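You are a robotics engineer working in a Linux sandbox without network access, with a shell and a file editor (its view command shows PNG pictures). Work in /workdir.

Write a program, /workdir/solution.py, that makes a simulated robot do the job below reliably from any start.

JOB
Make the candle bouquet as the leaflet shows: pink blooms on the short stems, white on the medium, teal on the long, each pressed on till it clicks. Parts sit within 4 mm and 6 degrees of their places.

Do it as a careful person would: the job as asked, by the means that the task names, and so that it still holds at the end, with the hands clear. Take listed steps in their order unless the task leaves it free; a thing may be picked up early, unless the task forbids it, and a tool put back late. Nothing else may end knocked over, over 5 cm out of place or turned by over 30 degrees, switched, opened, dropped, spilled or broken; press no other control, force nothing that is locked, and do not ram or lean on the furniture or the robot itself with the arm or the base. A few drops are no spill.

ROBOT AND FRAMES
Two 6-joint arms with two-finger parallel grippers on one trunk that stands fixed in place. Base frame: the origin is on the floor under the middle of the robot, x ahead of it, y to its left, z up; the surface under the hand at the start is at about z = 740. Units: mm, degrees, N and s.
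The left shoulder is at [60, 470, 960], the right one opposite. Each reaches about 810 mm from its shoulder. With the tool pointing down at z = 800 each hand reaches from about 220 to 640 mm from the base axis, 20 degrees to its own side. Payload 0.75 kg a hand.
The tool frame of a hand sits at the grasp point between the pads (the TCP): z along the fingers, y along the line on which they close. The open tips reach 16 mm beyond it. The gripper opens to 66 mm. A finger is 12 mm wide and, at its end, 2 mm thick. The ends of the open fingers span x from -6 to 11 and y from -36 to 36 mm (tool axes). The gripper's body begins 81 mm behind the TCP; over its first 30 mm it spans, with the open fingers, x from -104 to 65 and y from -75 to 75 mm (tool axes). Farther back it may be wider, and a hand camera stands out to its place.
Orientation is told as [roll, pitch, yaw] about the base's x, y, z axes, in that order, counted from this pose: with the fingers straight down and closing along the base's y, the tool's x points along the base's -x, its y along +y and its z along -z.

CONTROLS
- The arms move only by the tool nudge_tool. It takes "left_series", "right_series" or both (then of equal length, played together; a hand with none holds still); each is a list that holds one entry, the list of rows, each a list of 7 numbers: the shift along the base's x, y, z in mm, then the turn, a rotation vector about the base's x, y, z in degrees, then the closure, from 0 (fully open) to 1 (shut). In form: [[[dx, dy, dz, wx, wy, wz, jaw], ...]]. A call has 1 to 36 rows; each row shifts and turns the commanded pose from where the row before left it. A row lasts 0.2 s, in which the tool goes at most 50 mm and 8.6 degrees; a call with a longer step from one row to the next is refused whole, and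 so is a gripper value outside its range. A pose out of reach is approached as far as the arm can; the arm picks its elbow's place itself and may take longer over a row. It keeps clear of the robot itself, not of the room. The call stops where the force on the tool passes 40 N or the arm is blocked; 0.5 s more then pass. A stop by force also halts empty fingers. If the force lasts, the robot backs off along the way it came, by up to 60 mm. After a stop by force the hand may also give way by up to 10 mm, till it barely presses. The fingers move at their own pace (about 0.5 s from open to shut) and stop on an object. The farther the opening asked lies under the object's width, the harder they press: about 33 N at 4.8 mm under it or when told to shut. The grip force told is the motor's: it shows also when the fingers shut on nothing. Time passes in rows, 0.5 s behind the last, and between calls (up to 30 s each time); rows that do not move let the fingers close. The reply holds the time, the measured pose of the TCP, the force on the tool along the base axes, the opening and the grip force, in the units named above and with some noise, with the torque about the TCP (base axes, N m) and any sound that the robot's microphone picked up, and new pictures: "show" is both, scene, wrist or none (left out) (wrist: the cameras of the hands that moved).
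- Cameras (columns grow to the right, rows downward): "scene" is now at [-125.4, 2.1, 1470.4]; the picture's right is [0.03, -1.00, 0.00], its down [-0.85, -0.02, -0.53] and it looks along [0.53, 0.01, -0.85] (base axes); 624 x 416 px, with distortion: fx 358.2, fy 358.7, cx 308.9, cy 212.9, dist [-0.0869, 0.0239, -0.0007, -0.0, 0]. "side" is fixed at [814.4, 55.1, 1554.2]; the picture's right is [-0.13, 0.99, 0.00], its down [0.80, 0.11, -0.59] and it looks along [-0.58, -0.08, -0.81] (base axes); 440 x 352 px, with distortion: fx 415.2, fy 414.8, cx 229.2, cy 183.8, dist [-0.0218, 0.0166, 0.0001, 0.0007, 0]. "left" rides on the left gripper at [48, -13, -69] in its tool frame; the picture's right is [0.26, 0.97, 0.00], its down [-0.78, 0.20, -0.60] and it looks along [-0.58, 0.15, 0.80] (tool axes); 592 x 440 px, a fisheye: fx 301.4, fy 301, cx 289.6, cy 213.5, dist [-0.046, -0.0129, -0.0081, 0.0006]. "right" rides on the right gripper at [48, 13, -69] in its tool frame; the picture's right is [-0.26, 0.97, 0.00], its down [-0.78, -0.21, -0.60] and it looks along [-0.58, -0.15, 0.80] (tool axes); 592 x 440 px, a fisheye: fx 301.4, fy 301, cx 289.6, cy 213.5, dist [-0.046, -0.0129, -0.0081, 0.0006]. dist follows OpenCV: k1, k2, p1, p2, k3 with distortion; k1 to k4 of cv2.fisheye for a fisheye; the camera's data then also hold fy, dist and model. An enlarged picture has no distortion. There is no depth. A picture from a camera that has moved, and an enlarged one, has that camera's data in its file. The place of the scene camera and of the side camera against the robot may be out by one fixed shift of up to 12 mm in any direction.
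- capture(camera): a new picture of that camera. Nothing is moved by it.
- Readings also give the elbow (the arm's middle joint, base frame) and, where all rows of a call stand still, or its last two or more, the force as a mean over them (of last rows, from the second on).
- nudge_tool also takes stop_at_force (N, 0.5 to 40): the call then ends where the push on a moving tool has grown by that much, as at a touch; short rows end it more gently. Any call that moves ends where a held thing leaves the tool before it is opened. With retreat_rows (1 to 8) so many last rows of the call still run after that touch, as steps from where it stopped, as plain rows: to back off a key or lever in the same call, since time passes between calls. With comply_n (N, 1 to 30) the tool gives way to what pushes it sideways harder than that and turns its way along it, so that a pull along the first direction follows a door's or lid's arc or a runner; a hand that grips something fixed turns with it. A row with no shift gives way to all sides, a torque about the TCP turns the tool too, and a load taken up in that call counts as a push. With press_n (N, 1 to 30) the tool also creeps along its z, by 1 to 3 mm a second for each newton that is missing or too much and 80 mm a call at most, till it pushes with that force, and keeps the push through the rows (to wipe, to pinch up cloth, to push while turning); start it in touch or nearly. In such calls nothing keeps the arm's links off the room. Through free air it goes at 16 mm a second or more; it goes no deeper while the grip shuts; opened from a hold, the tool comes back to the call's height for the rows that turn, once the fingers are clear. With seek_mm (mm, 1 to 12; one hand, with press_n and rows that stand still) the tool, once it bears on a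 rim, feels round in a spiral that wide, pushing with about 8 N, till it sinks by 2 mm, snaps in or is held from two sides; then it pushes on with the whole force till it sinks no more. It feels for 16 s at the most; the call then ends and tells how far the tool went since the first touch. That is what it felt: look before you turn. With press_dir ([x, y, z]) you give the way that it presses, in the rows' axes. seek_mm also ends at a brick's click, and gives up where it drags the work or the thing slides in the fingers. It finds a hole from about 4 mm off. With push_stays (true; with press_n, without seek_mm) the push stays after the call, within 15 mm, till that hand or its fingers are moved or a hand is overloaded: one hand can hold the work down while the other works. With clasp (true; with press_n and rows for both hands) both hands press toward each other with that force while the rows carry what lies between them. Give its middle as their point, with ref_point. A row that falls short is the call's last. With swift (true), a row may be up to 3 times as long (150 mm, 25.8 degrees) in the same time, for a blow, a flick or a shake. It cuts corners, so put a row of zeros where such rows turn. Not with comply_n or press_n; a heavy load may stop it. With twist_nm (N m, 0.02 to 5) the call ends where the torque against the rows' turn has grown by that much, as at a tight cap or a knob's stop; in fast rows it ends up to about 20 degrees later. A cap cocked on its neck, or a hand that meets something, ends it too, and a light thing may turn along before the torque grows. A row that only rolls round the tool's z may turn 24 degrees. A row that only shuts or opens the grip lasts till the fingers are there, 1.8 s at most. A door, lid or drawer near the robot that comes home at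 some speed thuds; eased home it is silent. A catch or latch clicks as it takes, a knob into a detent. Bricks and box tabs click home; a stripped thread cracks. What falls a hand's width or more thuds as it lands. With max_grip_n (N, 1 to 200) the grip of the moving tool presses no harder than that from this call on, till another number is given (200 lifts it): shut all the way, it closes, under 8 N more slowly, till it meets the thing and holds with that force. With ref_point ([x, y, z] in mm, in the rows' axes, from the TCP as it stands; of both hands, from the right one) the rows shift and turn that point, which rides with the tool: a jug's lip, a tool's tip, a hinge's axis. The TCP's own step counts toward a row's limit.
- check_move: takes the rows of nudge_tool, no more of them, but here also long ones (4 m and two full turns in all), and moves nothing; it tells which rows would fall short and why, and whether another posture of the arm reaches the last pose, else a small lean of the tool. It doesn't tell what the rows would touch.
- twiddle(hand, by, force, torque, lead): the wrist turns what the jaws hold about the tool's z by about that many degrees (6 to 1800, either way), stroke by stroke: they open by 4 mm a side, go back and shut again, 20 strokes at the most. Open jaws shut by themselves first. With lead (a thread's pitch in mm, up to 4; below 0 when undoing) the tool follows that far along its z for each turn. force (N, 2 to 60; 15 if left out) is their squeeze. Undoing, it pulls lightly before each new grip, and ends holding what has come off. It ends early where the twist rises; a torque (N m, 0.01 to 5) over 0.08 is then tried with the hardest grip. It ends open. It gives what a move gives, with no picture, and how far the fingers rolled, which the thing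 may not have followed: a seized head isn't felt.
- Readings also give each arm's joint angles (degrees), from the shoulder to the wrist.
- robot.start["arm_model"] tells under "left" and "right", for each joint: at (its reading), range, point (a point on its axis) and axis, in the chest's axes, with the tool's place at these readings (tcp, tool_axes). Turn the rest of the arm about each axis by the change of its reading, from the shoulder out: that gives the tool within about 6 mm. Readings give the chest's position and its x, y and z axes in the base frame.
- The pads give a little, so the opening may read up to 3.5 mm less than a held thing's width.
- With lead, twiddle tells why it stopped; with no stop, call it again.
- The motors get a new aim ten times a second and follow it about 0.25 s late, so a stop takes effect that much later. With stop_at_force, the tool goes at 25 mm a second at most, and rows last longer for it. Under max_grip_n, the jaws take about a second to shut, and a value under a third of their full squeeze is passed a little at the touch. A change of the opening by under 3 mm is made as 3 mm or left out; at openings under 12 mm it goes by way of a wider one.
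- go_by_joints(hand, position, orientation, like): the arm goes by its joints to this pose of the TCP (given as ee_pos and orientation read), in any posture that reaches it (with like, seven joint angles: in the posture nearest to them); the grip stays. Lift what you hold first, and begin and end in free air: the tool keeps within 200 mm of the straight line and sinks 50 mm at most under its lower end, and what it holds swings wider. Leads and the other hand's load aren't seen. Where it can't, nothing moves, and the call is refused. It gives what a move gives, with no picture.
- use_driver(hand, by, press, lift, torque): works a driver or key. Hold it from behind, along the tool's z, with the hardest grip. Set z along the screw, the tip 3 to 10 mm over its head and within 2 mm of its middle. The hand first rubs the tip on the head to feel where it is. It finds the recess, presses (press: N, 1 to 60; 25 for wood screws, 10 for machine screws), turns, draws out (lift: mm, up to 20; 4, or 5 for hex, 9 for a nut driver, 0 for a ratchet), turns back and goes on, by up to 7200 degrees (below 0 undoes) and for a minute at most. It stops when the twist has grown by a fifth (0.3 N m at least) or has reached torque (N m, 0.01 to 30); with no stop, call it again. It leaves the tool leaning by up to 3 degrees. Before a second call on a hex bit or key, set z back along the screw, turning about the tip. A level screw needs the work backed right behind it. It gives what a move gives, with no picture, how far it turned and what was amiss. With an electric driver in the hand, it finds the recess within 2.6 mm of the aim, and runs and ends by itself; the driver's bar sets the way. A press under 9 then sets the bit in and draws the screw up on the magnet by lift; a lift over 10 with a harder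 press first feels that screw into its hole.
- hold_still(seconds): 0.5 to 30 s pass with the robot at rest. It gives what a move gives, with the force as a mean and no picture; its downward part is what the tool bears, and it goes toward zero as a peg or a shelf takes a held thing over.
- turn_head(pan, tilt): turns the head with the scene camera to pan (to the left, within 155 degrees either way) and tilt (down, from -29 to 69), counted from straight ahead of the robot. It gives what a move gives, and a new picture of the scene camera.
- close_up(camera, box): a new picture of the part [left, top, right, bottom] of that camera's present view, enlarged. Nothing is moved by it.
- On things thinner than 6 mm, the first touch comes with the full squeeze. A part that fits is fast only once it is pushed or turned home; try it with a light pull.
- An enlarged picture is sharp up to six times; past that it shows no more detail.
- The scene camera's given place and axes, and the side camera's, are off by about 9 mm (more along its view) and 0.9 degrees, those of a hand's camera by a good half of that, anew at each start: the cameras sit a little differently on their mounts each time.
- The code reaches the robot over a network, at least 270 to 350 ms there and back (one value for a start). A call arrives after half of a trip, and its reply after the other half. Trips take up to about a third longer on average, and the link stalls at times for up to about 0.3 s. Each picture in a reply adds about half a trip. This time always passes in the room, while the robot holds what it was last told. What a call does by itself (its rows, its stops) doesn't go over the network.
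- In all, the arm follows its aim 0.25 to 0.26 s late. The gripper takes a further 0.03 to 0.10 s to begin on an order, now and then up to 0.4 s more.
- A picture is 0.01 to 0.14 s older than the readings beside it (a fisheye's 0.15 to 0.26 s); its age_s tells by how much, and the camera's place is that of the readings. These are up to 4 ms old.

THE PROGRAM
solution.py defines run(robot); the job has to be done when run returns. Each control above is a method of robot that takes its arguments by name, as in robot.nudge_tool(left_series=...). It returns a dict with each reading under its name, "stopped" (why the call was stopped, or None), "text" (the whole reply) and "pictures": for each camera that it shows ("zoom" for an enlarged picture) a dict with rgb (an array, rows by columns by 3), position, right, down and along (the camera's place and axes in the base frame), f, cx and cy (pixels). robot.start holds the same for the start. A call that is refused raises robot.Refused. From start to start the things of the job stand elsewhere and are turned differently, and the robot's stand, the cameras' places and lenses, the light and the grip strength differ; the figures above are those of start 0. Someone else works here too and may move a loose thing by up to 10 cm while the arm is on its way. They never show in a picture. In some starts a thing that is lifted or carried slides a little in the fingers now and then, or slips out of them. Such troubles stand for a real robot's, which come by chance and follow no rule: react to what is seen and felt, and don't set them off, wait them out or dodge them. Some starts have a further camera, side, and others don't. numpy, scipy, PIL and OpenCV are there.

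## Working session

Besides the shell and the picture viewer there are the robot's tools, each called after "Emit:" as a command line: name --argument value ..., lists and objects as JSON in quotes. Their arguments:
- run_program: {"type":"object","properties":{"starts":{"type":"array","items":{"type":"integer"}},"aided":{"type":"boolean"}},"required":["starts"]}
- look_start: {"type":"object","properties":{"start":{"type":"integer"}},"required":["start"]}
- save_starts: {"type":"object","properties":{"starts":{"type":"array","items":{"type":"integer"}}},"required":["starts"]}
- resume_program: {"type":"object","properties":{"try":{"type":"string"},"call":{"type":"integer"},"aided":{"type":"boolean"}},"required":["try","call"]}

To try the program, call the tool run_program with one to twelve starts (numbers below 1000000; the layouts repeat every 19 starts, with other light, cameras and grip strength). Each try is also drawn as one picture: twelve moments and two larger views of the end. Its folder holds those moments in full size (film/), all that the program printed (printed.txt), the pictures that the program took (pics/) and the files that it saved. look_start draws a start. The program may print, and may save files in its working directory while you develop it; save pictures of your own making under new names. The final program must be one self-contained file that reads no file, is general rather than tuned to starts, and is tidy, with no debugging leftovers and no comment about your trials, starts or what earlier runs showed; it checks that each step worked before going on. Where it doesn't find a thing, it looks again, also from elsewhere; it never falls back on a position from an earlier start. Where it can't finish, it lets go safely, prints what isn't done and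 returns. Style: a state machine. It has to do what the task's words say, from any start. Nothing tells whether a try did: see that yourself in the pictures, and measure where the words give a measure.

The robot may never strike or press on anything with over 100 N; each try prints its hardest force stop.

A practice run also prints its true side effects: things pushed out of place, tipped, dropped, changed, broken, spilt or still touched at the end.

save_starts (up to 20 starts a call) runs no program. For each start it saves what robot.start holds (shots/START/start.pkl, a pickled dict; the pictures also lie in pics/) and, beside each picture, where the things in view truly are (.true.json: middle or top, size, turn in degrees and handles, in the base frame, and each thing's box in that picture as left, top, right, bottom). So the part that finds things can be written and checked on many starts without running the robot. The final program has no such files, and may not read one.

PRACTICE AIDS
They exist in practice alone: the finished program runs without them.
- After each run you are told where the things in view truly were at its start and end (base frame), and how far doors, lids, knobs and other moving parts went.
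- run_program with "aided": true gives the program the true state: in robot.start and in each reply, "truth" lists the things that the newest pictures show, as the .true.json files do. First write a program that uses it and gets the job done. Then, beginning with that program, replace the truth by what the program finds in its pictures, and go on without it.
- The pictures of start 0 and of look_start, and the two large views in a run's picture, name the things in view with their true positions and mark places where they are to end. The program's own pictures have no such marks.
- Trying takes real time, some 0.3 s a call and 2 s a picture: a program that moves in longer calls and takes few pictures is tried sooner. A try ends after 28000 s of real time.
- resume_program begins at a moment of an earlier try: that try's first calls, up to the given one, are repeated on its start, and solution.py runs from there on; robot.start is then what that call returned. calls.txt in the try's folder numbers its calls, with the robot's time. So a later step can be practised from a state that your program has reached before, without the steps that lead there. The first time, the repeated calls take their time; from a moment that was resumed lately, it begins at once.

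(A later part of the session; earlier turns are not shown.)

```bash
cd /workdir && cat src/g_eyes.py; cat dev/build.sh dev/dbg.py dev/sumry.py
```

```text
# ---------------------------------------------------------------- the head and the hands with their cameras

HEAD_TILT = 54.0
FINE_REACHES = [3.0, 2.5, 2.0, 1.2, 0.8, 0.6]


class Head:
    """The scene camera. Once corrected, its frame is the one in which the table is described."""

    def __init__(self, robot):
        self.robot, self.optics, self.view = robot, Optics(), None

    @property
    def eye(self):
        return self.view.cam.p

    def face(self, pan=0.0, tilt=HEAD_TILT):
        self.view = View(self.robot.turn_head(pan=pan, tilt=tilt)["pictures"]["scene"], self.optics)

    def correct(self, seen, true):
        """Moves the camera's assumed place so that a thing seen at one pose lies at the other."""
        cam = true @ seen.inv() @ self.view.cam
        self.optics.mount, self.view.cam = self.optics.mount @ self.view.cam.inv() @ cam, cam

    def zoom(self, points):
        return enlarge(self.robot, "scene", self.view, points, self.optics)

    def panorama(self):
        area = table_grid(20.0, TABLE_Z)
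        return stitch([self.zoom(half.reshape(-1, 3)) for half in np.array_split(area, 2, axis=1)], self.optics)


class Hand(Arm):
    """An arm with its camera. Its readings lean some degrees off the truth; tool is the pose with that lean trimmed away."""

    def __init__(self, robot, name):
        super().__init__(robot, name)
        self.optics, self.trim = Optics(), np.eye(3)
        self.lens = View(robot.start["pictures"][name], Optics()).within(self.pose)
        self.finger_views, self.calibrated = [self.lens], False
        self.part = self.held = None
        self.exits, self.empty_width = [], 0.0

    @property
    def tool(self):
        return Pose(self.pose.p, self.pose.R @ self.trim)

    @property
    def load(self):
        return self.tool @ self.held

    def reading_for(self, tool):
        return Pose(tool.p, tool.R @ self.trim.T)

    def go(self, tool, within=3.0, stride=16.0):
        self.settle(self.reading_for(tool), within, stride)

    def leave(self):
        """Goes out into free air through the poses that were noted for it, the last noted first."""
        while self.exits:
            self.line(self.exits.pop(), 10.0)

    def holds(self, least=1.0):
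        """Whether the shut fingers are kept apart by something."""
        return self.opening == 0 and self.width > self.empty_width + least

    def retrim(self, turn):
        self.trim = self.pose.R.T @ turn @ self.tool.R

    def level_by(self, upright):
        """Trims the lean so that a thing seen at this pose stands upright, and gives the thing's pose after that."""
        seen = self.tool.inv() @ upright
        self.retrim(turn_onto(upright.R[:, 2], UP))
        return self.tool @ seen

    def bringing(self, tool, foot, axis=UP):
        """The pose, in about the attitude of tool, that brings the held part's foot to this point and its axis this way."""
        R = turn_onto(tool.R @ self.held.R[:, 2], axis) @ tool.R
        return Pose(foot - R @ self.held.p, R)

    def spheres(self):
        """Spheres in the tool frame that cover the hand and what it holds."""
        spheres = hand_spheres(self.name, self.width)
        if self.part in STEM_LENGTH:
            heights = np.linspace(3, STEM_LENGTH[self.part] - 8, 12)
            return np.vstack([spheres, np.c_[self.held(np.outer(heights, UP)), np.full(12, 6.0)]])
        return np.vstack([spheres, np.c_[self.held(ring(9, 14, 6)[0]), np.full(6, 15.0)]]) if self.part else spheres

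    def look(self):
        return View(self.robot.capture(camera=self.name)["pictures"][self.name], self.optics).within(self.pose @ self.tool.inv())

    def zoom(self, points):
        return enlarge(self.robot, self.name, self.lens, self.tool.inv()(points), self.optics).within(self.pose @ self.tool.inv())

    def calibrate(self):
        """Finds how the camera sits on its mount from the open fingers, seen here and at the places before."""
        self.finger_views.append(View(self.robot.capture(camera=self.name)["pictures"][self.name], Optics()).within(self.pose))
        first = self.finger_views[0]
        shifts = shifts_across(first, np.zeros(3), 12, 1.5, np.arange(-15, 16, 5))
        start, _ = best_shift(self.finger_views, finger_outlines, [Pose()], shifts, gap=1.0)
        fit = Fit(self.finger_views, finger_outlines, start, [6, 6, 6, 0.6, 0.6, 0.6], [3, 2, 1.2, 0.8, 0.8])
        note("mount", self.name, fit.pose.minus(Pose()), fit.count, fit.share)  # DBG
        if fit.count >= 50:
            self.optics.mount, self.lens, self.calibrated = first.cam.inv() @ fit.pose.inv() @ first.cam, first.within(fit.pose), True


def around(point, radius, low, high):
    """Points that span an upright cylinder."""
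    return point + np.vstack([ring(radius, low, 12)[0], ring(radius, high, 12)[0]])


def fit_stem(views, kind, guess, spread, low, high=np.inf, reaches=FINE_REACHES):
    """A stem's fit by its part between two heights; spread is in mm at the middle of that part and in degrees."""
    outlines_from, middle = stem_outlines(STEM_LENGTH[kind], low, high), (low + min(high, STEM_LENGTH[kind])) / 2
    lever = np.eye(6)
    lever[:3, 3:] = np.cross(np.eye(3), -middle * np.radians(guess.R[:, 2])).T
    fit = Fit(views, outlines_from, guess, lever @ np.diag(np.square(spread)) @ lever.T, reaches)
    note("stem", fit.pose.minus(guess), fit.count, fit.share, np.sqrt(np.diag(fit.covariance)))  # DBG
    sketch("stem", views, fit.pose, outlines_from)  # DBG
    return fit


def best_of(fits):
    """The first fit, unless another is clearly better."""
    return max(fits, key=lambda fit: fit.count * (1.12 if fit is fits[0] else 1.0))


def spot_racked_stem(hand, table, slot):
    """The rough pose of a stem in the rack. It is told from its neighbours by the whole row and the gap before the row's first."""
    view, shifts = hand.look(), shift_grid(46, 2.0, np.arange(-20, 21, 5))

    def match(index, kind, span):
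        low = max(STEM_LENGTH[kind] - span, RACK_HEIGHT)
        return shift_matches([view], stem_outlines(STEM_LENGTH[kind], low, spacing=3.0), Pose(table.slot(index)), shifts, 2.8)

    kind, first = table.racked[slot], min(table.racked)
    row = sum(match(index, other, 70) * (1.0 if index == slot else 0.6) for index, other in table.racked.items() if abs(index - slot) <= 2)
    row -= 0.6 * match(first - 1, table.racked[first], 70) + np.sum((shifts / 120) ** 2, axis=1)
    foot = table.slot(slot) + shifts[np.argmax(row)]
    in_line = np.abs((table.slot(slot) + shifts - foot) @ unit(np.cross(UP, foot - view.cam.p))) < 8
    matches = (row + match(slot, kind, 22)) * in_line
    guess = Pose(table.slot(slot) + shifts[np.argmax(matches)])
    note("rack shift", shifts[np.argmax(matches)], np.max(matches))  # DBG
    fit = fit_stem([view], kind, guess, [10, 10, 10, 3, 3, 1], max(RACK_HEIGHT, STEM_LENGTH[kind] - 80), reaches=[4, 3, 2, 1.5, 1])
    return fit.pose if fit.share > 0.45 else None


def see_stem(hand, kind, guess, low):
    """The exact pose of a stem's upper end, which lies near the guess."""
    length, fits = STEM_LENGTH[kind], []
    view = hand.zoom(guess(around(np.zeros(3), 12, low, length + 5)))
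    top = stem_outlines(length, max(low, length - 35), spacing=2.0)
    for reach, depths in ((7, [0]), (18, [-8, 0, 8])):
        start, _ = best_shift([view], top, [guess], shifts_across(view, guess([0, 0, length - 12]), reach, 1.0, depths), gap=1.5)
        fits.append(fit_stem([view], kind, start, [4, 4, 4, 2, 2, 1], low))
        if fits[0].share > 0.8:
            break
    fit = best_of(fits)
    return fit.pose if fit.share > 0.45 else None


def spot_planted_stem(hand, kind, guess):
    """The pose of a planted stem whose top lies somewhere below the hand."""
    length = STEM_LENGTH[kind]
    view = hand.zoom(guess(around(np.zeros(3), 35, length - 55, length + 10)))
    top = stem_outlines(length, length - 35, spacing=2.0)
    guess, match = best_shift([view], top, [guess], shift_grid(28, 1.5, np.arange(-16, 17, 4)), gap=1.5)
    note("top match", match)  # DBG
    fit = fit_stem([view], kind, guess, [6, 6, 6, 3, 3, 1], length - 52)
    return fit.pose if fit.share > 0.5 else None


def stem_stands(view, kind, foot):
    length = STEM_LENGTH[kind]
    shifts = shifts_across(view, foot + length * UP, 5, 1.0)
    return best_shift([view], stem_outlines(length, length - 40), [Pose(foot)], shifts, gap=1.2)[1] > 0.7


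def fit_bloom(view, outlines_from, guess, spread):
    lever = np.eye(6)
    lever[:3, 3:] = np.cross(np.eye(3), -DISC_HEIGHT * np.radians(guess.R[:, 2])).T
    fit = Fit([view], outlines_from, guess, lever @ np.diag(np.square(spread)) @ lever.T, [2.5, 1.5, 1.0, 0.6, 0.4, 0.4])
    note("bloom", fit.pose.minus(guess), fit.count, fit.share, np.sqrt(np.diag(fit.covariance)))  # DBG
    sketch("bloom", [view], fit.pose, outlines_from)  # DBG
    return fit


def see_bloom(hand, colour, foot, reach):
    """The exact pose of an upright bloom that stands within reach mm of this point."""
    view = hand.zoom(around(foot, reach + BLOOM_RADIUS, 10, WICK_HEIGHT))
    feet = foot + shifts_across(view, foot + DISC_HEIGHT * UP, reach, 1.0)
    likeness = bloom_likeness(view, colour, feet)
    if likeness.max() < 0.3:
        return None
    guess = Pose(feet[likeness.argmax()])
    shifts = shifts_across(view, guess.p + DISC_HEIGHT * UP, 4, 0.5, np.linspace(-0.6, 0.6, 7) * reach)
    guess, _ = best_shift([view], disc_outlines, [guess], shifts, gap=0.8)
    fit = fit_bloom(view, disc_outlines, guess, [6, 6, 6, 1, 1, 1])
    return fit.pose if fit.share > 0.4 else None


def see_held_bloom(hand):
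    """Measures how the bloom lies between the fingers, where it may have slid or swung."""
    guesses = [hand.tool @ Pose(R=rot([0, swing, 0])) @ hand.held for swing in (0, -5, 5, -10, 10, -16, 16)]
    slides = np.array([(x, 0, z) for x in np.arange(-12, 13) for z in np.arange(-12, 13)]) @ hand.tool.R.T
    view = hand.zoom(hand.load(around(np.zeros(3), 24, -6, WICK_HEIGHT)))
    guess, _ = best_shift([view], bloom_outlines, guesses, slides, gap=0.8)
    fit = fit_bloom(view, bloom_outlines, guess, [3, 3, 3, 3, 3, 1])
    if fit.share > 0.35:
        note("held change", (hand.tool.inv() @ fit.pose).minus(hand.held))  # DBG
        hand.held = hand.tool.inv() @ fit.pose
    return fit.share > 0.35
#!/bin/bash
cd /workdir
if [ "$1" = final ]; then cat src/*.py | grep -v '# DBG$' > solution.py; else cat src/*.py dev/dbg.py $1 > solution.py; fi
python3 -c "compile(open('solution.py').read(),'s','exec')"


import pickle, os, time, traceback, builtins, sys
np.set_printoptions(precision=2, suppress=True, linewidth=220)
SKETCH_DIR = None
class Tap:
    """records replies (without pixels) and remembers the truth"""
    calls, truth, start, t = 0, [], None, 0
    def __init__(self, robot):
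        self.robot, self.log, self.start, self.Refused = robot, [], robot.start, robot.Refused
        self.keep('start', {}, robot.start)
    def keep(self, name, kw, r):
        if 'truth' in r and r['truth']: Tap.truth = r['truth']
        Tap.t = r.get('time_s', Tap.t)
        self.log.append((name, kw, dict(r, pictures={c: {k: v for k, v in p.items() if k != 'rgb'} for c, p in r.get('pictures', {}).items()})))
        if r.get('stopped') or r.get('heard'): note('   reply', name, r.get('stopped'), r.get('heard'))
    def __getattr__(self, name):
        def call(**kw):
            Tap.calls += 1
            try: r = getattr(self.robot, name)(**kw)
            except self.Refused as e:
                self.log.append((name, kw, str(e))); raise
            self.keep(name, kw, r); return r
        return call
def note(*a):
    print(f'[{Tap.calls} {Tap.t:.0f}s]', *[round(float(x), 2) if isinstance(x, (float, np.floating)) else x for x in a], file=sys.stdout if SKETCH_DIR else NOTES_FILE(), flush=True)
def NOTES_FILE(f=[]):
    if not f: f.append(open('notes.txt', 'w'))
    return f[0]
def print(*a, **k):
    builtins.print(*a, **k)
    if 'file' not in k and not SKETCH_DIR: note(*a)
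def sketch(tag, views, pose, outlines_from):
    if SKETCH_DIR:
        for i, v in enumerate(views): cv2.imwrite(f'{SKETCH_DIR}/{Tap.calls:03d}_{tag}{i}.png', draw(v, pose, outlines_from))
def things(word): return [t for t in Tap.truth if t['name'].startswith(word)]
def nearest(word, p):
    return min(things(word), key=lambda t: np.linalg.norm(np.array(t['centre']) - p), default=None)
def survey_truth(job):
    tb = job.table
    note('survey planter', tb.planter.p[:2], round(azimuth_of(tb.planter.R[:, 0]), 1), 'rack', tb.rack.p[:2], round(azimuth_of(tb.rack.R[:, 0])), 'leaflet', tb.leaflet and (tb.leaflet.p[:2], round(azimuth_of(tb.leaflet.R[:, 0]))),
         [(c[0], *f[:2].astype(int).tolist()) for c, f in tb.loose.values()])
    if Tap.truth:
        Tap.world = job.robot.capture(camera='scene')
        out = []
        for w, p in [('planter', tb.planter.p)] + [(k, tb.slot(i) + 60 * UP) for i, k in tb.racked.items()][-1:] + list(tb.loose.values()):
            t = nearest(w, p); out.append((w[:2], t and np.round(p[:2] - t['centre'][:2]).astype(int).tolist()))
        note('   errors', out)
def stem_truth(job, kind, pose):
    c = pose([0, 0, STEM_LENGTH[kind] / 2]); t, b = nearest(kind, c), nearest('planter', c)
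    if t and b: note('   stem error', (c - job.table.planter.p) - (np.array(t['centre']) - b['centre'] - 30 * UP), 'tilt', angle_between(pose.R[:, 2], UP), t['tilt'])
def hand_truth(job, hand, tag):
    if Tap.truth:
        t = nearest(hand.part, hand.load.p); s = nearest(job.table.planted[job.move.hole], hand.load.p)
        if t and s: note('   truth', tag, np.array(t['centre']) - s['centre'], 'tilts', t['tilt'], s['tilt'], 'world err', hand.load([0, 0, 13]) - t['centre'])
_run = run
def run(robot):
    tap = Tap(robot); t0 = time.process_time()
    try: _run(tap)
    except Exception: traceback.print_exc(); print(traceback.format_exc())
    finally:
        print('cpu', round(time.process_time() - t0), 'calls', Tap.calls, 'time', Tap.t)
        if not SKETCH_DIR: pickle.dump(tap.log, open('log.pkl', 'wb'))
"""sumry.py RUNPREFIX: one block per try: troubles, presses, misses"""
import sys,glob,re,numpy as np
for d in sorted(glob.glob(f'/workdir/runs/{sys.argv[1]}_start*'),key=lambda d:int(d.split('start')[1])):
    try: L=open(d+'/notes.txt').read().splitlines()
    except FileNotFoundError: print(d,'no notes'); continue
    moves=[l.split()[3][0]+l.split()[4][0].upper() for l in L if '] move ' in l]
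    snaps=[re.search(r'press ([\d.]+)',l)[1][:-2] for l in L if '] press' in l and 'snap' in l]
    print(d.split('/')[-1],' '.join(moves),'| snaps',','.join(snaps),'|',L[-2].split('] ')[-1][:90],'|',L[-1].split('] ')[-1])
    for l in L:
        if 'Trouble' in l or 'Error' in l or ('reply' in l and not l.endswith('None snap')): print('     ',l[:170])
```

```bash
cd /workdir && cat src/e_scene.py src/f_plan.py
```

```text
# ---------------------------------------------------------------- finding things on the table

WORK_AREA = np.array([[170.0, -520.0], [720.0, 420.0]])


def table_grid(step, z):
    axes = [np.arange(low, high, step) for low, high in WORK_AREA.T]
    return np.stack(np.meshgrid(*axes, [z], indexing="ij"), axis=-1)[:, :, 0]


def best_placement(view, outlines_from, places, yaws):
    """The upright pose among these places and yaws whose outlines match best, and that match."""
    middle = places.mean(axis=0)
    return best_shift([view], outlines_from, [Pose(middle, rot([0, 0, yaw])) for yaw in yaws], places - middle, gap=4.0)


def find_leaflet(view):
    places = table_grid(7.0, TABLE_Z).reshape(-1, 3)
    places = places[(places[:, 0] > 400) & (np.abs(places[:, 1]) < 320)]
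    pose, match = best_placement(view, leaflet_outlines, places, np.arange(-33, 34, 1.5))
    return pose if match > 0.35 else None


def find_planter(view):
    """The planter's rough pose: a white top of its size with the teal stripe on the side that faces the camera."""
    places = table_grid(4.0, TABLE_Z + PLANTER_HEIGHT).reshape(-1, 3)
    top = view.tint_at("white", places[:, None] + ring(45, 0, 10)[0]).mean(axis=1)
    near = unit((view.cam.p - places) * [1, 1, 0])
    stripe = view.tint_at("teal", places[:, None] + near[:, None] * np.arange(55, 95, 5)[:, None] - 31 * UP).max(axis=1)
    best, best_match = None, 0.3
    places = places[(top > 0.55) & (stripe > 0.4)]
    while len(places):
        group = np.linalg.norm(places - places[0], axis=1) < 130
        pose, match = best_placement(view, planter_outlines(), places[group], np.arange(0, 90, 3.0))
        if match > best_match:
            best, best_match = pose, match
        places = places[~group]
    return best


def fit_planter(view, guess, free_holes, reach, tilt):
    """The planter's exact pose in one camera's frame, if it lies within reach mm and about tilt degrees of the guess."""
    outlines_from = planter_outlines(free_holes)
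    if reach:
        guesses = [guess.turned(rot([0, 0, turn])) for turn in (-4, 0, 4)]
        guess, _ = best_shift([view], outlines_from, guesses, shifts_across(view, guess.p, reach, 2.5, (-14, 0, 14)), gap=3.0)
    fit = Fit([view], outlines_from, guess, [12, 12, 12, tilt, tilt, 4], [6, 4, 3, 2, 1.5, 1, 1] if reach else [3, 2, 1.2, 1])
    note("planter", fit.pose.minus(guess), fit.count, fit.share)  # DBG
    sketch("planter", [view], fit.pose, outlines_from)  # DBG
    return fit.pose if fit.share > 0.3 and fit.count >= 40 else None


def find_rack(view):
    """The pose of the full rack: its origin at the first stem's foot, x along the row."""
    step = 3.0
    feet = table_grid(step, TABLE_Z + RACK_FLOOR)
    across = unit(np.cross(UP, feet - view.cam.p))

    def green(height, aside=0.0):
        return view.tint_at("green", feet + height * UP + aside * across)

    likeness = {}
    for kind, length in STEM_LENGTH.items():
        shaft = np.mean([green(z) for z in np.linspace(RACK_HEIGHT, length - 3, 8)], axis=0)
        collar = green(length - 10, 4.5) * green(length - 10, -4.5)
        likeness[kind] = shaft * (1 + collar) * (1 - 0.3 * green(length + 12)) * (1 - 0.5 * green(length - 30, 9) * green(length - 30, -9))
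    cells = np.array(np.unravel_index(np.argsort(likeness[RACK_ORDER[-1]], axis=None)[-400:], feet.shape[:2]))
    yaws = np.arange(0, 360, 1.0)
    pitch = np.array([heading(yaw)[:2] for yaw in yaws]).T * RACK_PITCH / step
    total = sum(map_coordinates(likeness[kind], cells[:, :, None] - k * pitch[:, None], order=1)
                for k, kind in enumerate(RACK_ORDER[::-1])) / len(RACK_ORDER)
    cell, turn = np.unravel_index(total.argmax(), total.shape)
    origin = feet[tuple(cells[:, cell])] - heading(yaws[turn]) * RACK_PITCH * (len(RACK_ORDER) - 1)
    return Pose(origin, rot([0, 0, yaws[turn]])) if total.max() > 0.6 else None


def bloom_likeness(view, colour, feet):
    """How much an upright bloom of this colour seems to stand at each of these points, from 0 to 1."""
    disc = view.tint_at("yellow", feet[:, None] + ring(3.2, DISC_HEIGHT, 6)[0]).mean(axis=1)
    return disc * view.tint_at(colour, feet[:, None] + ring(11.0, DISC_HEIGHT - 1, 12)[0]).mean(axis=1)


def find_blooms(view):
    """Colour and foot of each upright bloom that seems to stand on the table, the clearest first."""
    feet = table_grid(2.0, TABLE_Z).reshape(-1, 3)
    feet = feet[view.tint_at("yellow", feet + DISC_HEIGHT * UP) > 0.3]
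    colours = list(BLOOM_FOR.values())
    likeness = np.array([bloom_likeness(view, colour, feet) for colour in colours])
    found = []
    while likeness.size and likeness.max() > 0.35:
        colour, index = np.unravel_index(likeness.argmax(), likeness.shape)
        found.append((colours[colour], feet[index]))
        likeness[:, np.linalg.norm(feet - feet[index], axis=1) < 1.6 * BLOOM_RADIUS] = 0
    return found



# ---------------------------------------------------------------- what is where, and how to get at it

PLATFORM = Solid(Pose([-130, 0, 633]), (314, 900, 214))  # the robot's own, with the margin that the arms keep
TABLE_TOP = Solid(Pose([500, 0, TABLE_Z - 100]), (1000, 1500, 100))
STEM_GRIP = {kind: length - 34.0 for kind, length in STEM_LENGTH.items()}
BLOOM_GRIP, BLOOM_OPENING, STEM_OPENING, STEM_RELEASE = 21.0, 57.0, 26.0, 18.0
STEM_TILTS, BLOOM_TILTS = np.arange(30.0, 71.0, 5.0), np.arange(20.0, 51.0, 5.0)
SHIFT_TILTS = np.r_[-45.0:-9.0:5.0, 0.0:56.0:5.0]
SINK_DEPTHS = (34.0, 25.0, 16.0)
HOVER = 7.0
CAMERA_AXIS = {hand: unit(np.array([-48.0, 13.0 * SIDE[hand], 69.0])) for hand in HANDS}
CAMERA_DISTANCE = 85.0
NO_WAY = 1000.0


class Table:
    """What is known of the things on the table."""

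    def __init__(self):
        self.planter = self.leaflet = self.rack = None
        self.racked = dict(enumerate(RACK_ORDER))
        self.loose = {}
        self.planted, self.crowned = {}, set()
        self.failed = []

    def slot(self, index):
        return self.rack([index * RACK_PITCH, 0, 0])

    def stem_foot(self, hole):
        return self.planter(HOLES[hole] - HOLE_DEPTH * UP)

    def seat(self, hole):
        """Where the bloom's socket ends up on the stem in this hole."""
        return self.stem_foot(hole) + (STEM_LENGTH[self.planted[hole]] - PEG_LENGTH) * UP

    def free_holes(self):
        return [hole for hole in range(len(HOLES)) if hole not in self.planted]

    def has(self, part, hole):
        return hole in (self.planted if part in STEM_LENGTH else self.crowned)

    def spare(self, part):
        """How many parts of this kind are neither in the rack nor on the planter."""
        if part in STEM_LENGTH:
            return RACK_ORDER.count(part) - [*self.racked.values(), *self.planted.values()].count(part)
        return [BLOOM_FOR[kind] for kind in RACK_ORDER].count(part) - [BLOOM_FOR[self.planted[hole]] for hole in self.crowned].count(part)

    def hides(self, point, eye, margin=0.0, but=None):
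        """Whether the bouquet or a fixture stands in the line of sight."""
        return any(solid.hides(point, eye, margin) for solid in self.fixtures()[1:] + self.bouquet(but))

    def note_blooms(self, view):
        """Takes in the blooms that a picture shows on the table, and keeps those known in places that it doesn't show."""

        def unseen(foot, margin):
            return self.hides(foot + DISC_HEIGHT * UP, view.cam.p, margin) or not view.shows(view.project(foot + DISC_HEIGHT * UP), margin)

        def printed(foot):
            behind, aside, _ = self.leaflet.inv()(foot)
            return behind > -15 and abs(aside) < LEAFLET_HALF

        blooms = [(colour, foot) for colour, foot in find_blooms(view) if not unseen(foot, 0) and not (self.leaflet and printed(foot))]
        blooms += [(colour, foot) for colour, foot in self.loose.values()
                   if unseen(foot, 14) and all(np.linalg.norm(foot - other) > BLOOM_RADIUS for _, other in blooms)]
        self.loose = {index: (colour, foot) for index, (colour, foot) in enumerate(blooms)
                      if [other for other, _ in blooms[:index]].count(colour) < self.spare(colour)}

    def highest(self):
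        """The height of the bouquet so far."""
        return max([self.planter.p[2]] + [self.seat(hole)[2] + (WICK_HEIGHT if hole in self.crowned else PEG_LENGTH) for hole in self.planted])

    def sources(self, part):
        """Name and foot of each part of this kind that waits to be used."""
        if part in STEM_LENGTH:
            return {("slot", index): self.slot(index) for index, kind in self.racked.items() if kind == part}
        return {("loose", index): foot for index, (colour, foot) in self.loose.items() if colour == part}

    def bouquet(self, but=None):
        solids = [Solid(self.planter.shifted(-PLANTER_HEIGHT / 2 * UP), (PLANTER_HALF, PLANTER_HALF, PLANTER_HEIGHT / 2))]
        solids += [column(self.stem_foot(hole), STEM_LENGTH[kind], 6) for hole, kind in self.planted.items() if ("hole", hole) != but]
        return solids + [solid for hole in self.crowned if ("hole", hole) != but for solid in bloom_solids(self.seat(hole))]

    def fixtures(self):
        solids = [PLATFORM]
        if self.rack:
            solids.append(Solid(self.rack @ Pose([2 * RACK_PITCH, 0, RACK_HEIGHT / 2 - RACK_FLOOR]), (2 * RACK_PITCH + 28, 18, RACK_HEIGHT / 2)))
        if self.leaflet:
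            face = self.leaflet @ Pose(R=rot([0, LEAFLET_LEAN, 0])) @ Pose([5, 0, LEAFLET_HEIGHT / 2])
            solids.append(Solid(face, (5, LEAFLET_HALF, LEAFLET_HEIGHT / 2)))
        return solids

    def solids(self, but=None):
        solids = [TABLE_TOP] + self.fixtures() + (self.bouquet(but) if self.planter else [])
        solids += [column(self.slot(index), STEM_LENGTH[kind], 6) for index, kind in self.racked.items() if self.rack and ("slot", index) != but]
        return solids + [solid for index, (_, foot) in self.loose.items() if ("loose", index) != but for solid in bloom_solids(foot)]

    def take(self, source):
        (self.racked if source[0] == "slot" else self.loose).pop(source[1], None)

    def put(self, part, hole):
        if part in STEM_LENGTH:
            self.planted[hole] = part
        else:
            self.crowned.add(hole)


def grip_height(part):
    return STEM_GRIP.get(part, BLOOM_GRIP)


class Approach:
    """Stations of a part's foot and of the hand that goes with it, as (mm back, mm up, lean, wanted clearance).

    The first and the last lie in free air. At the first the fingers may be opened wider, to see past them.
    """

    def __init__(self, part, foot, stations, opening, but=None, first_opening=None):
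        self.height, self.foot, self.stations, self.but = grip_height(part), foot, np.array(stations, float), but
        self.opening, self.first_opening = opening, first_opening or opening

    def tool(self, stations, azimuth, tilt, foot=None):
        """The tool's pose at some stations, for one attitude or many. With a tilt below 0 the camera is on the far side."""
        back, up, lean = stations[..., 0], stations[..., 1], np.radians(stations[..., 2])
        back, up = back + self.height * np.sin(lean), up + self.height * np.cos(lean)
        R = attitude(azimuth + 180 * (tilt < 0), tilt + stations[..., 2])
        point = (self.foot if foot is None else foot) - back[..., None] * heading(azimuth) + up[..., None] * UP
        return Pose(np.broadcast_to(point, R.shape[:-1]), R)

    def rate(self, hand, table, tilts, eye=None):
        """The lowest cost and its azimuth for each tilt; eye wants to see below the fingers."""
        turns = np.r_[-90.0:-41.0:7.5, -40.0:41.0:5.0, 45.0:91.0:7.5]
        azimuths = azimuth_of(self.foot - SHOULDER[hand]) + turns
        path = np.vstack([self.stations[:1]] + [np.linspace(a, b, int(np.ceil(np.hypot(*(b - a)[:2]) / 22)) + 1)[1:]
                                                for a, b in zip(self.stations, self.stations[1:])])
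        poses = self.tool(path, azimuths[:, None], tilts[:, None, None])
        q = inverse(hand, poses)
        spare, wrist = spare_reach(hand, poses).min(axis=-1), np.nan_to_num(q[..., 4]).min(axis=-1)
        usable = reaches(hand, poses).all(axis=-1)
        cost = np.where(usable, 3 * ramp(spare, 35, 0) ** 2 + 3 * ramp(wrist, 27, 10) ** 2 + ramp(q[..., 1].max(axis=-1), 64, 69) + 0.5 * (turns / 60) ** 2, NO_WAY)
        for name, visit in table.failed:
            if name == hand and np.linalg.norm(visit.approach.foot - self.foot) < 15:
                cost += 0.7 + 2.5 * ramp(np.abs(wrap(azimuths - visit.azimuth)), 25, 0) * ramp(np.abs(tilts - visit.tilt), 25, 0)[:, None]
        if self.but and self.but[0] == "slot" and len(table.racked) > 1:
            cost += 3 * ramp(np.abs(wrap(azimuths - azimuth_of(table.rack.R[:, 0]), 180)), 35, 15)  # along the row, stems hide each other
        if usable.any():
            spheres = np.array([hand_spheres(hand, self.first_opening)] + [hand_spheres(hand, self.opening)] * (len(path) - 1))
            centres, radii = swept_spheres(hand, spheres, Pose(poses.p[usable], poses.R[usable]), q[usable])
            for solid in table.solids(self.but):
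                if solid.distance(self.foot) < 380:
                    gap = (solid.distance(centres) - radii).min(axis=-1)
                    lack = np.maximum(0.45 * path[:, 3] - 3 - gap, 0).max(axis=-1)
                    cost[usable] += 4 * (ramp(gap / path[:, 3], 1, 0) ** 2).max(axis=-1) + 3 * lack + NO_WAY * (lack > 7)
            if eye is not None:
                toward = centres[:, np.abs(path[:, 1] - HOVER).argmin(), None] - (self.foot + np.linspace(5, 50, 4)[:, None, None] * UP)
                cost[usable] += 3 * (np.linalg.norm(np.cross(toward, unit(eye - self.foot)), axis=-1) < radii + 4).any(axis=-1).mean(axis=-1)
        return cost.min(axis=1), azimuths[cost.argmin(axis=1)]


def pick_approach(part, source, foot):
    if part in STEM_LENGTH:
        return Approach(part, foot, [(50, 65, 0, 30), (26, 14, 0, 14), (0, 0, 0, 12), (0, 60, 0, 12)], STEM_OPENING, source, FULL_OPENING)
    return Approach(part, foot, [(20, 65, 0, 30), (0, 25, 0, 12), (0, 0, 0, 10), (0, 60, 0, 12)], BLOOM_OPENING, source, FULL_OPENING)


def stem_lean(height):
    """A stem comes down leaning back a little, which leaves the arm more reach."""
    return 0.1 * max(height - HOVER, 0)


def place_approaches(table, part, hole):
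    if part not in STEM_LENGTH:
        stations = [(10, PEG_LENGTH + 42, 0, 28), (0, PEG_LENGTH + 14, 0, 14), (0, 0, 0, 10), (12, 30, 0, 12), (20, 55, 0, 14)]
        return [Approach(part, table.seat(hole), stations, BLOOM_OPENING, ("hole", hole))]
    entry = max(table.highest() - table.planter.p[2] + 20, 45)
    return [Approach(part, table.planter(HOLES[hole]),
                     [(0, entry, stem_lean(entry), 28), (0, HOVER, 0, 14), (0, -depth, 0, 10), (24, 16 - depth, 0, 10), (50, 40, 0, 14)],
                     STEM_RELEASE, ("hole", hole)) for depth in SINK_DEPTHS]


class Visit:
    """An approach with the attitude chosen for it."""

    def __init__(self, approach, azimuth, tilt):
        self.approach, self.azimuth, self.tilt = approach, azimuth, tilt

    def tool(self, station, foot=None):
        return self.approach.tool(self.approach.stations[station], self.azimuth, self.tilt, foot)


class Move:
    """How one hand takes a part and puts it down in a hole, on a stem, or (with no hole) on the table."""

    def __init__(self, cost, hand, part, source, hole, pick, place):
        self.cost, self.hand, self.part, self.source, self.hole, self.pick, self.place = cost, hand, part, source, hole, pick, place


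def cheapest_move(table, part, hole, sources, places, eye=None):
    """The hand leans by the same tilt at both ends, so the part stays upright."""
    tilts, best_tilt = (STEM_TILTS, 38) if part in STEM_LENGTH else (SHIFT_TILTS if hole is None else BLOOM_TILTS, 30)
    best = None
    for hand in HANDS:
        picks = [(source, pick_approach(part, source, foot)) for source, foot in sources.items()]
        picks = [(source, pick, *pick.rate(hand, table, tilts)) for source, pick in picks]
        picks = [entry for entry in picks if entry[2].min() < NO_WAY]
        for rank, place in enumerate(places if picks else ()):
            placing, place_azimuths = place.rate(hand, table, tilts, eye)
            placing += (rank if hole is not None else 0.1 * rank) + ((np.abs(tilts) - best_tilt) / 20) ** 2 + (tilts < 0)
            for source, pick, picking, pick_azimuths in picks:
                i = np.argmin(picking + placing)
                if picking[i] + placing[i] < (best.cost if best else NO_WAY):
                    best = Move(picking[i] + placing[i], hand, part, source, hole,
                                Visit(pick, pick_azimuths[i], tilts[i]), Visit(place, place_azimuths[i], tilts[i]))
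    return best


def plan_move(table, part, hole, eye):
    return cheapest_move(table, part, hole, table.sources(part), place_approaches(table, part, hole), eye if part in STEM_LENGTH else None)


def plan_placing(table, move, eye):
    """A new way for the part in the hand to its hole, with the tilt at which it was taken; None if there is none."""
    best, best_cost = None, NO_WAY
    for rank, place in enumerate(place_approaches(table, move.part, move.hole)):
        (cost,), (azimuth,) = place.rate(move.hand, table, np.array([move.pick.tilt]), eye if move.part in STEM_LENGTH else None)
        if cost + rank < best_cost:
            best, best_cost = Visit(place, azimuth, move.pick.tilt), cost + rank
    return best


def plan_steps(table, steps, eye):
    """For what is left of these steps: each part with its move (None where there is no way) and the table before it."""
    plan = []
    for part, holes in steps:
        options = []
        for order in itertools.permutations([hole for hole in holes if not table.has(part, hole)]):
            state, entries = table, []
            for hole in order:
                move = plan_move(state, part, hole, eye)
                entries.append((part, move, state))
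                state = copy.deepcopy(state)
                if move:
                    state.take(move.source)
                state.put(part, hole)
            options.append((plan_cost(entries) + bool(entries and not entries[0][1]), entries, state))
        _, entries, table = min(options, key=lambda option: option[0])
        plan += entries
    return plan


def plan_cost(plan):
    return sum(move.cost if move else NO_WAY for _, move, _ in plan)


def leaflet_steps(diagonal):
    """Part and holes of each step; the short stems take this diagonal of the planter."""
    crossing = [hole for hole in (1, 2, 3, 4) if hole not in diagonal]
    return [("short", diagonal), ("pink", diagonal), ("medium", crossing), ("white", crossing), ("long", [0]), ("teal", [0])]


def plan_shift(table, source):
    """A move of a bloom to a free place on the table from which it is easy to take on to the planter."""
    part, foot = table.loose[source[1]]
    spots = table_grid(20.0, TABLE_Z).reshape(-1, 3)
    room = np.min([solid.distance(spots + 20 * UP) for solid in table.solids(source)[1:]], axis=0)
    far = np.array([np.linalg.norm((spots - SHOULDER[hand])[:, :2], axis=1) for hand in HANDS])
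    awkward = ramp(room, 110, 40) * 3 + ramp(far.max(axis=0), 520, 700) * 2 + np.linalg.norm(spots - table.planter.p, axis=1) / 300
    awkward[(room < 55) | (spots[:, 0] < 250) | (spots[:, 0] > table.planter.p[0] + 30) | (np.abs(spots[:, 1] - table.planter.p[1]) > 230)] = NO_WAY
    awkward[np.linalg.norm(spots - foot, axis=1) < 50] = NO_WAY
    stations = [(10, 60, 0, 30), (0, 14, 0, 14), (0, 0, 0, 10), (0, 18, 0, 10), (20, 60, 0, 14)]
    places = [Approach(part, spots[i], stations, BLOOM_OPENING, source) for i in np.argsort(awkward)[:24:3] if awkward[i] < NO_WAY]
    return cheapest_move(table, part, None, {source: foot}, places)


def plan_watch(hand, solids, targets, other_eyes, tried, margin):
    """A tool pose from which the hand's camera sees the targets across the other eyes' lines of sight; None if there is none."""
    turns, tilts, distances = (a.ravel() for a in np.meshgrid(np.arange(-80.0, 81.0, 8.0), [0.0, 8.0, 16.0, 24.0, 32.0], [230.0, 270.0, 320.0]))
    R = attitude(azimuth_of(targets[0] - SHOULDER[hand]) + turns, tilts)
    sight = R @ CAMERA_AXIS[hand]
    eyes = targets[0] + 20 * UP - distances[:, None] * sight
    usable = reaches(hand, Pose(eyes + CAMERA_DISTANCE * sight, R))
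    if not usable.any():
        return None
    eyes, sight, poses = eyes[usable], sight[usable], Pose((eyes + CAMERA_DISTANCE * sight)[usable], R[usable])
    q = inverse(hand, poses)
    cost = 2 * ramp(spare_reach(hand, poses), 30, 0) ** 2 + ramp(q[:, 4], 25, 10) + ((tilts[usable] - 16) / 20) ** 2 + distances[usable] / 150
    centres, radii = swept_spheres(hand, hand_spheres(hand, FULL_OPENING), poses, q)
    hidden = np.zeros((len(eyes), len(targets)), bool)
    for solid in solids:
        gap = (solid.distance(centres) - radii).min(axis=-1)
        cost += 3 * ramp(gap, 2 * margin, margin) ** 2 + NO_WAY * (gap < margin)
        hidden |= solid.hides(np.broadcast_to(targets, hidden.shape + (3,)), eyes[:, None, None], 3.0)
    cost += 8 * hidden.mean(axis=1)
    for eye in tried:
        cost += 5 * ramp(np.linalg.norm(eyes - eye, axis=1), 90, 0)
    for eye in other_eyes:
        other = unit(targets[0] - eye)
        cost += 6 * (unit(sight[:, :2]) @ unit(other[:2])) ** 2
    toward = centres[:, None] - targets[:, None]
    for eye in other_eyes[:1]:
        cost += 6 * (np.linalg.norm(np.cross(toward, unit(eye - targets[0])), axis=-1) < radii + 10).any(axis=-1).mean(axis=-1)
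    return Pose(poses.p[cost.argmin()], poses.R[cost.argmin()]) if cost.min() < NO_WAY else None


def lifted(hand, q, height):
    """Joint angles that raise the hand, drawn toward the shoulder as far as the arm's length needs it."""
    pose = forward(hand, q).shifted(height * UP)
    inward = unit((SHOULDER[hand] - wrist_of(pose)) * [1, 1, 0])
    for back in range(0, 200, 10):
        if spare_reach(hand, pose.shifted(back * inward)) > 10 and reaches(hand, pose.shifted(back * inward)):
            return inverse(hand, pose.shifted(back * inward))
    return q


def plan_route(hand, start, goal, spheres, solids, margin=35.0):
    """Joint angles to swing through, so that the arm and its load keep clear of the solids on the way from start to goal."""
    best, best_lack = None, np.inf
    for lifts in sorted(itertools.product((0, 50, 110, 180), repeat=2), key=sum):
        stops = [lifted(hand, q, lift) for q, lift in zip((start, goal), lifts) if lift] + [goal]
        q = np.vstack([np.linspace(a, b, int(np.abs(b - a).max() / 1.5) + 3) for a, b in zip([start] + stops, stops)])
        poses = [forward(hand, waypoint) for waypoint in q]
        poses = Pose([pose.p for pose in poses], [pose.R for pose in poses])
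        centres, radii = swept_spheres(hand, spheres, poses, q)
        gone = np.r_[0, np.cumsum(np.linalg.norm(np.diff(poses.p, axis=0), axis=1))]
        gaps = np.array([(solid.distance(centres) - radii).min(axis=-1) for solid in solids])
        wanted = np.minimum(margin, np.minimum(gaps[:, :1] + 0.15 * gone, gaps[:, -1:] + 0.15 * (gone[-1] - gone)) - 4)
        lack = (wanted - gaps).max()
        if lack < best_lack:
            best, best_lack = stops, lack
        if lack <= 0:
            break
    if best_lack > 0.55 * margin:
        raise Trouble(f"the {hand} arm has no free way")
    return best
```

```bash
cd /workdir && dev/build.sh && rm -rf dev/src_v4 && cp -r src dev/src_v4 && wc -l solution.py
```

```text
1913 solution.py
```

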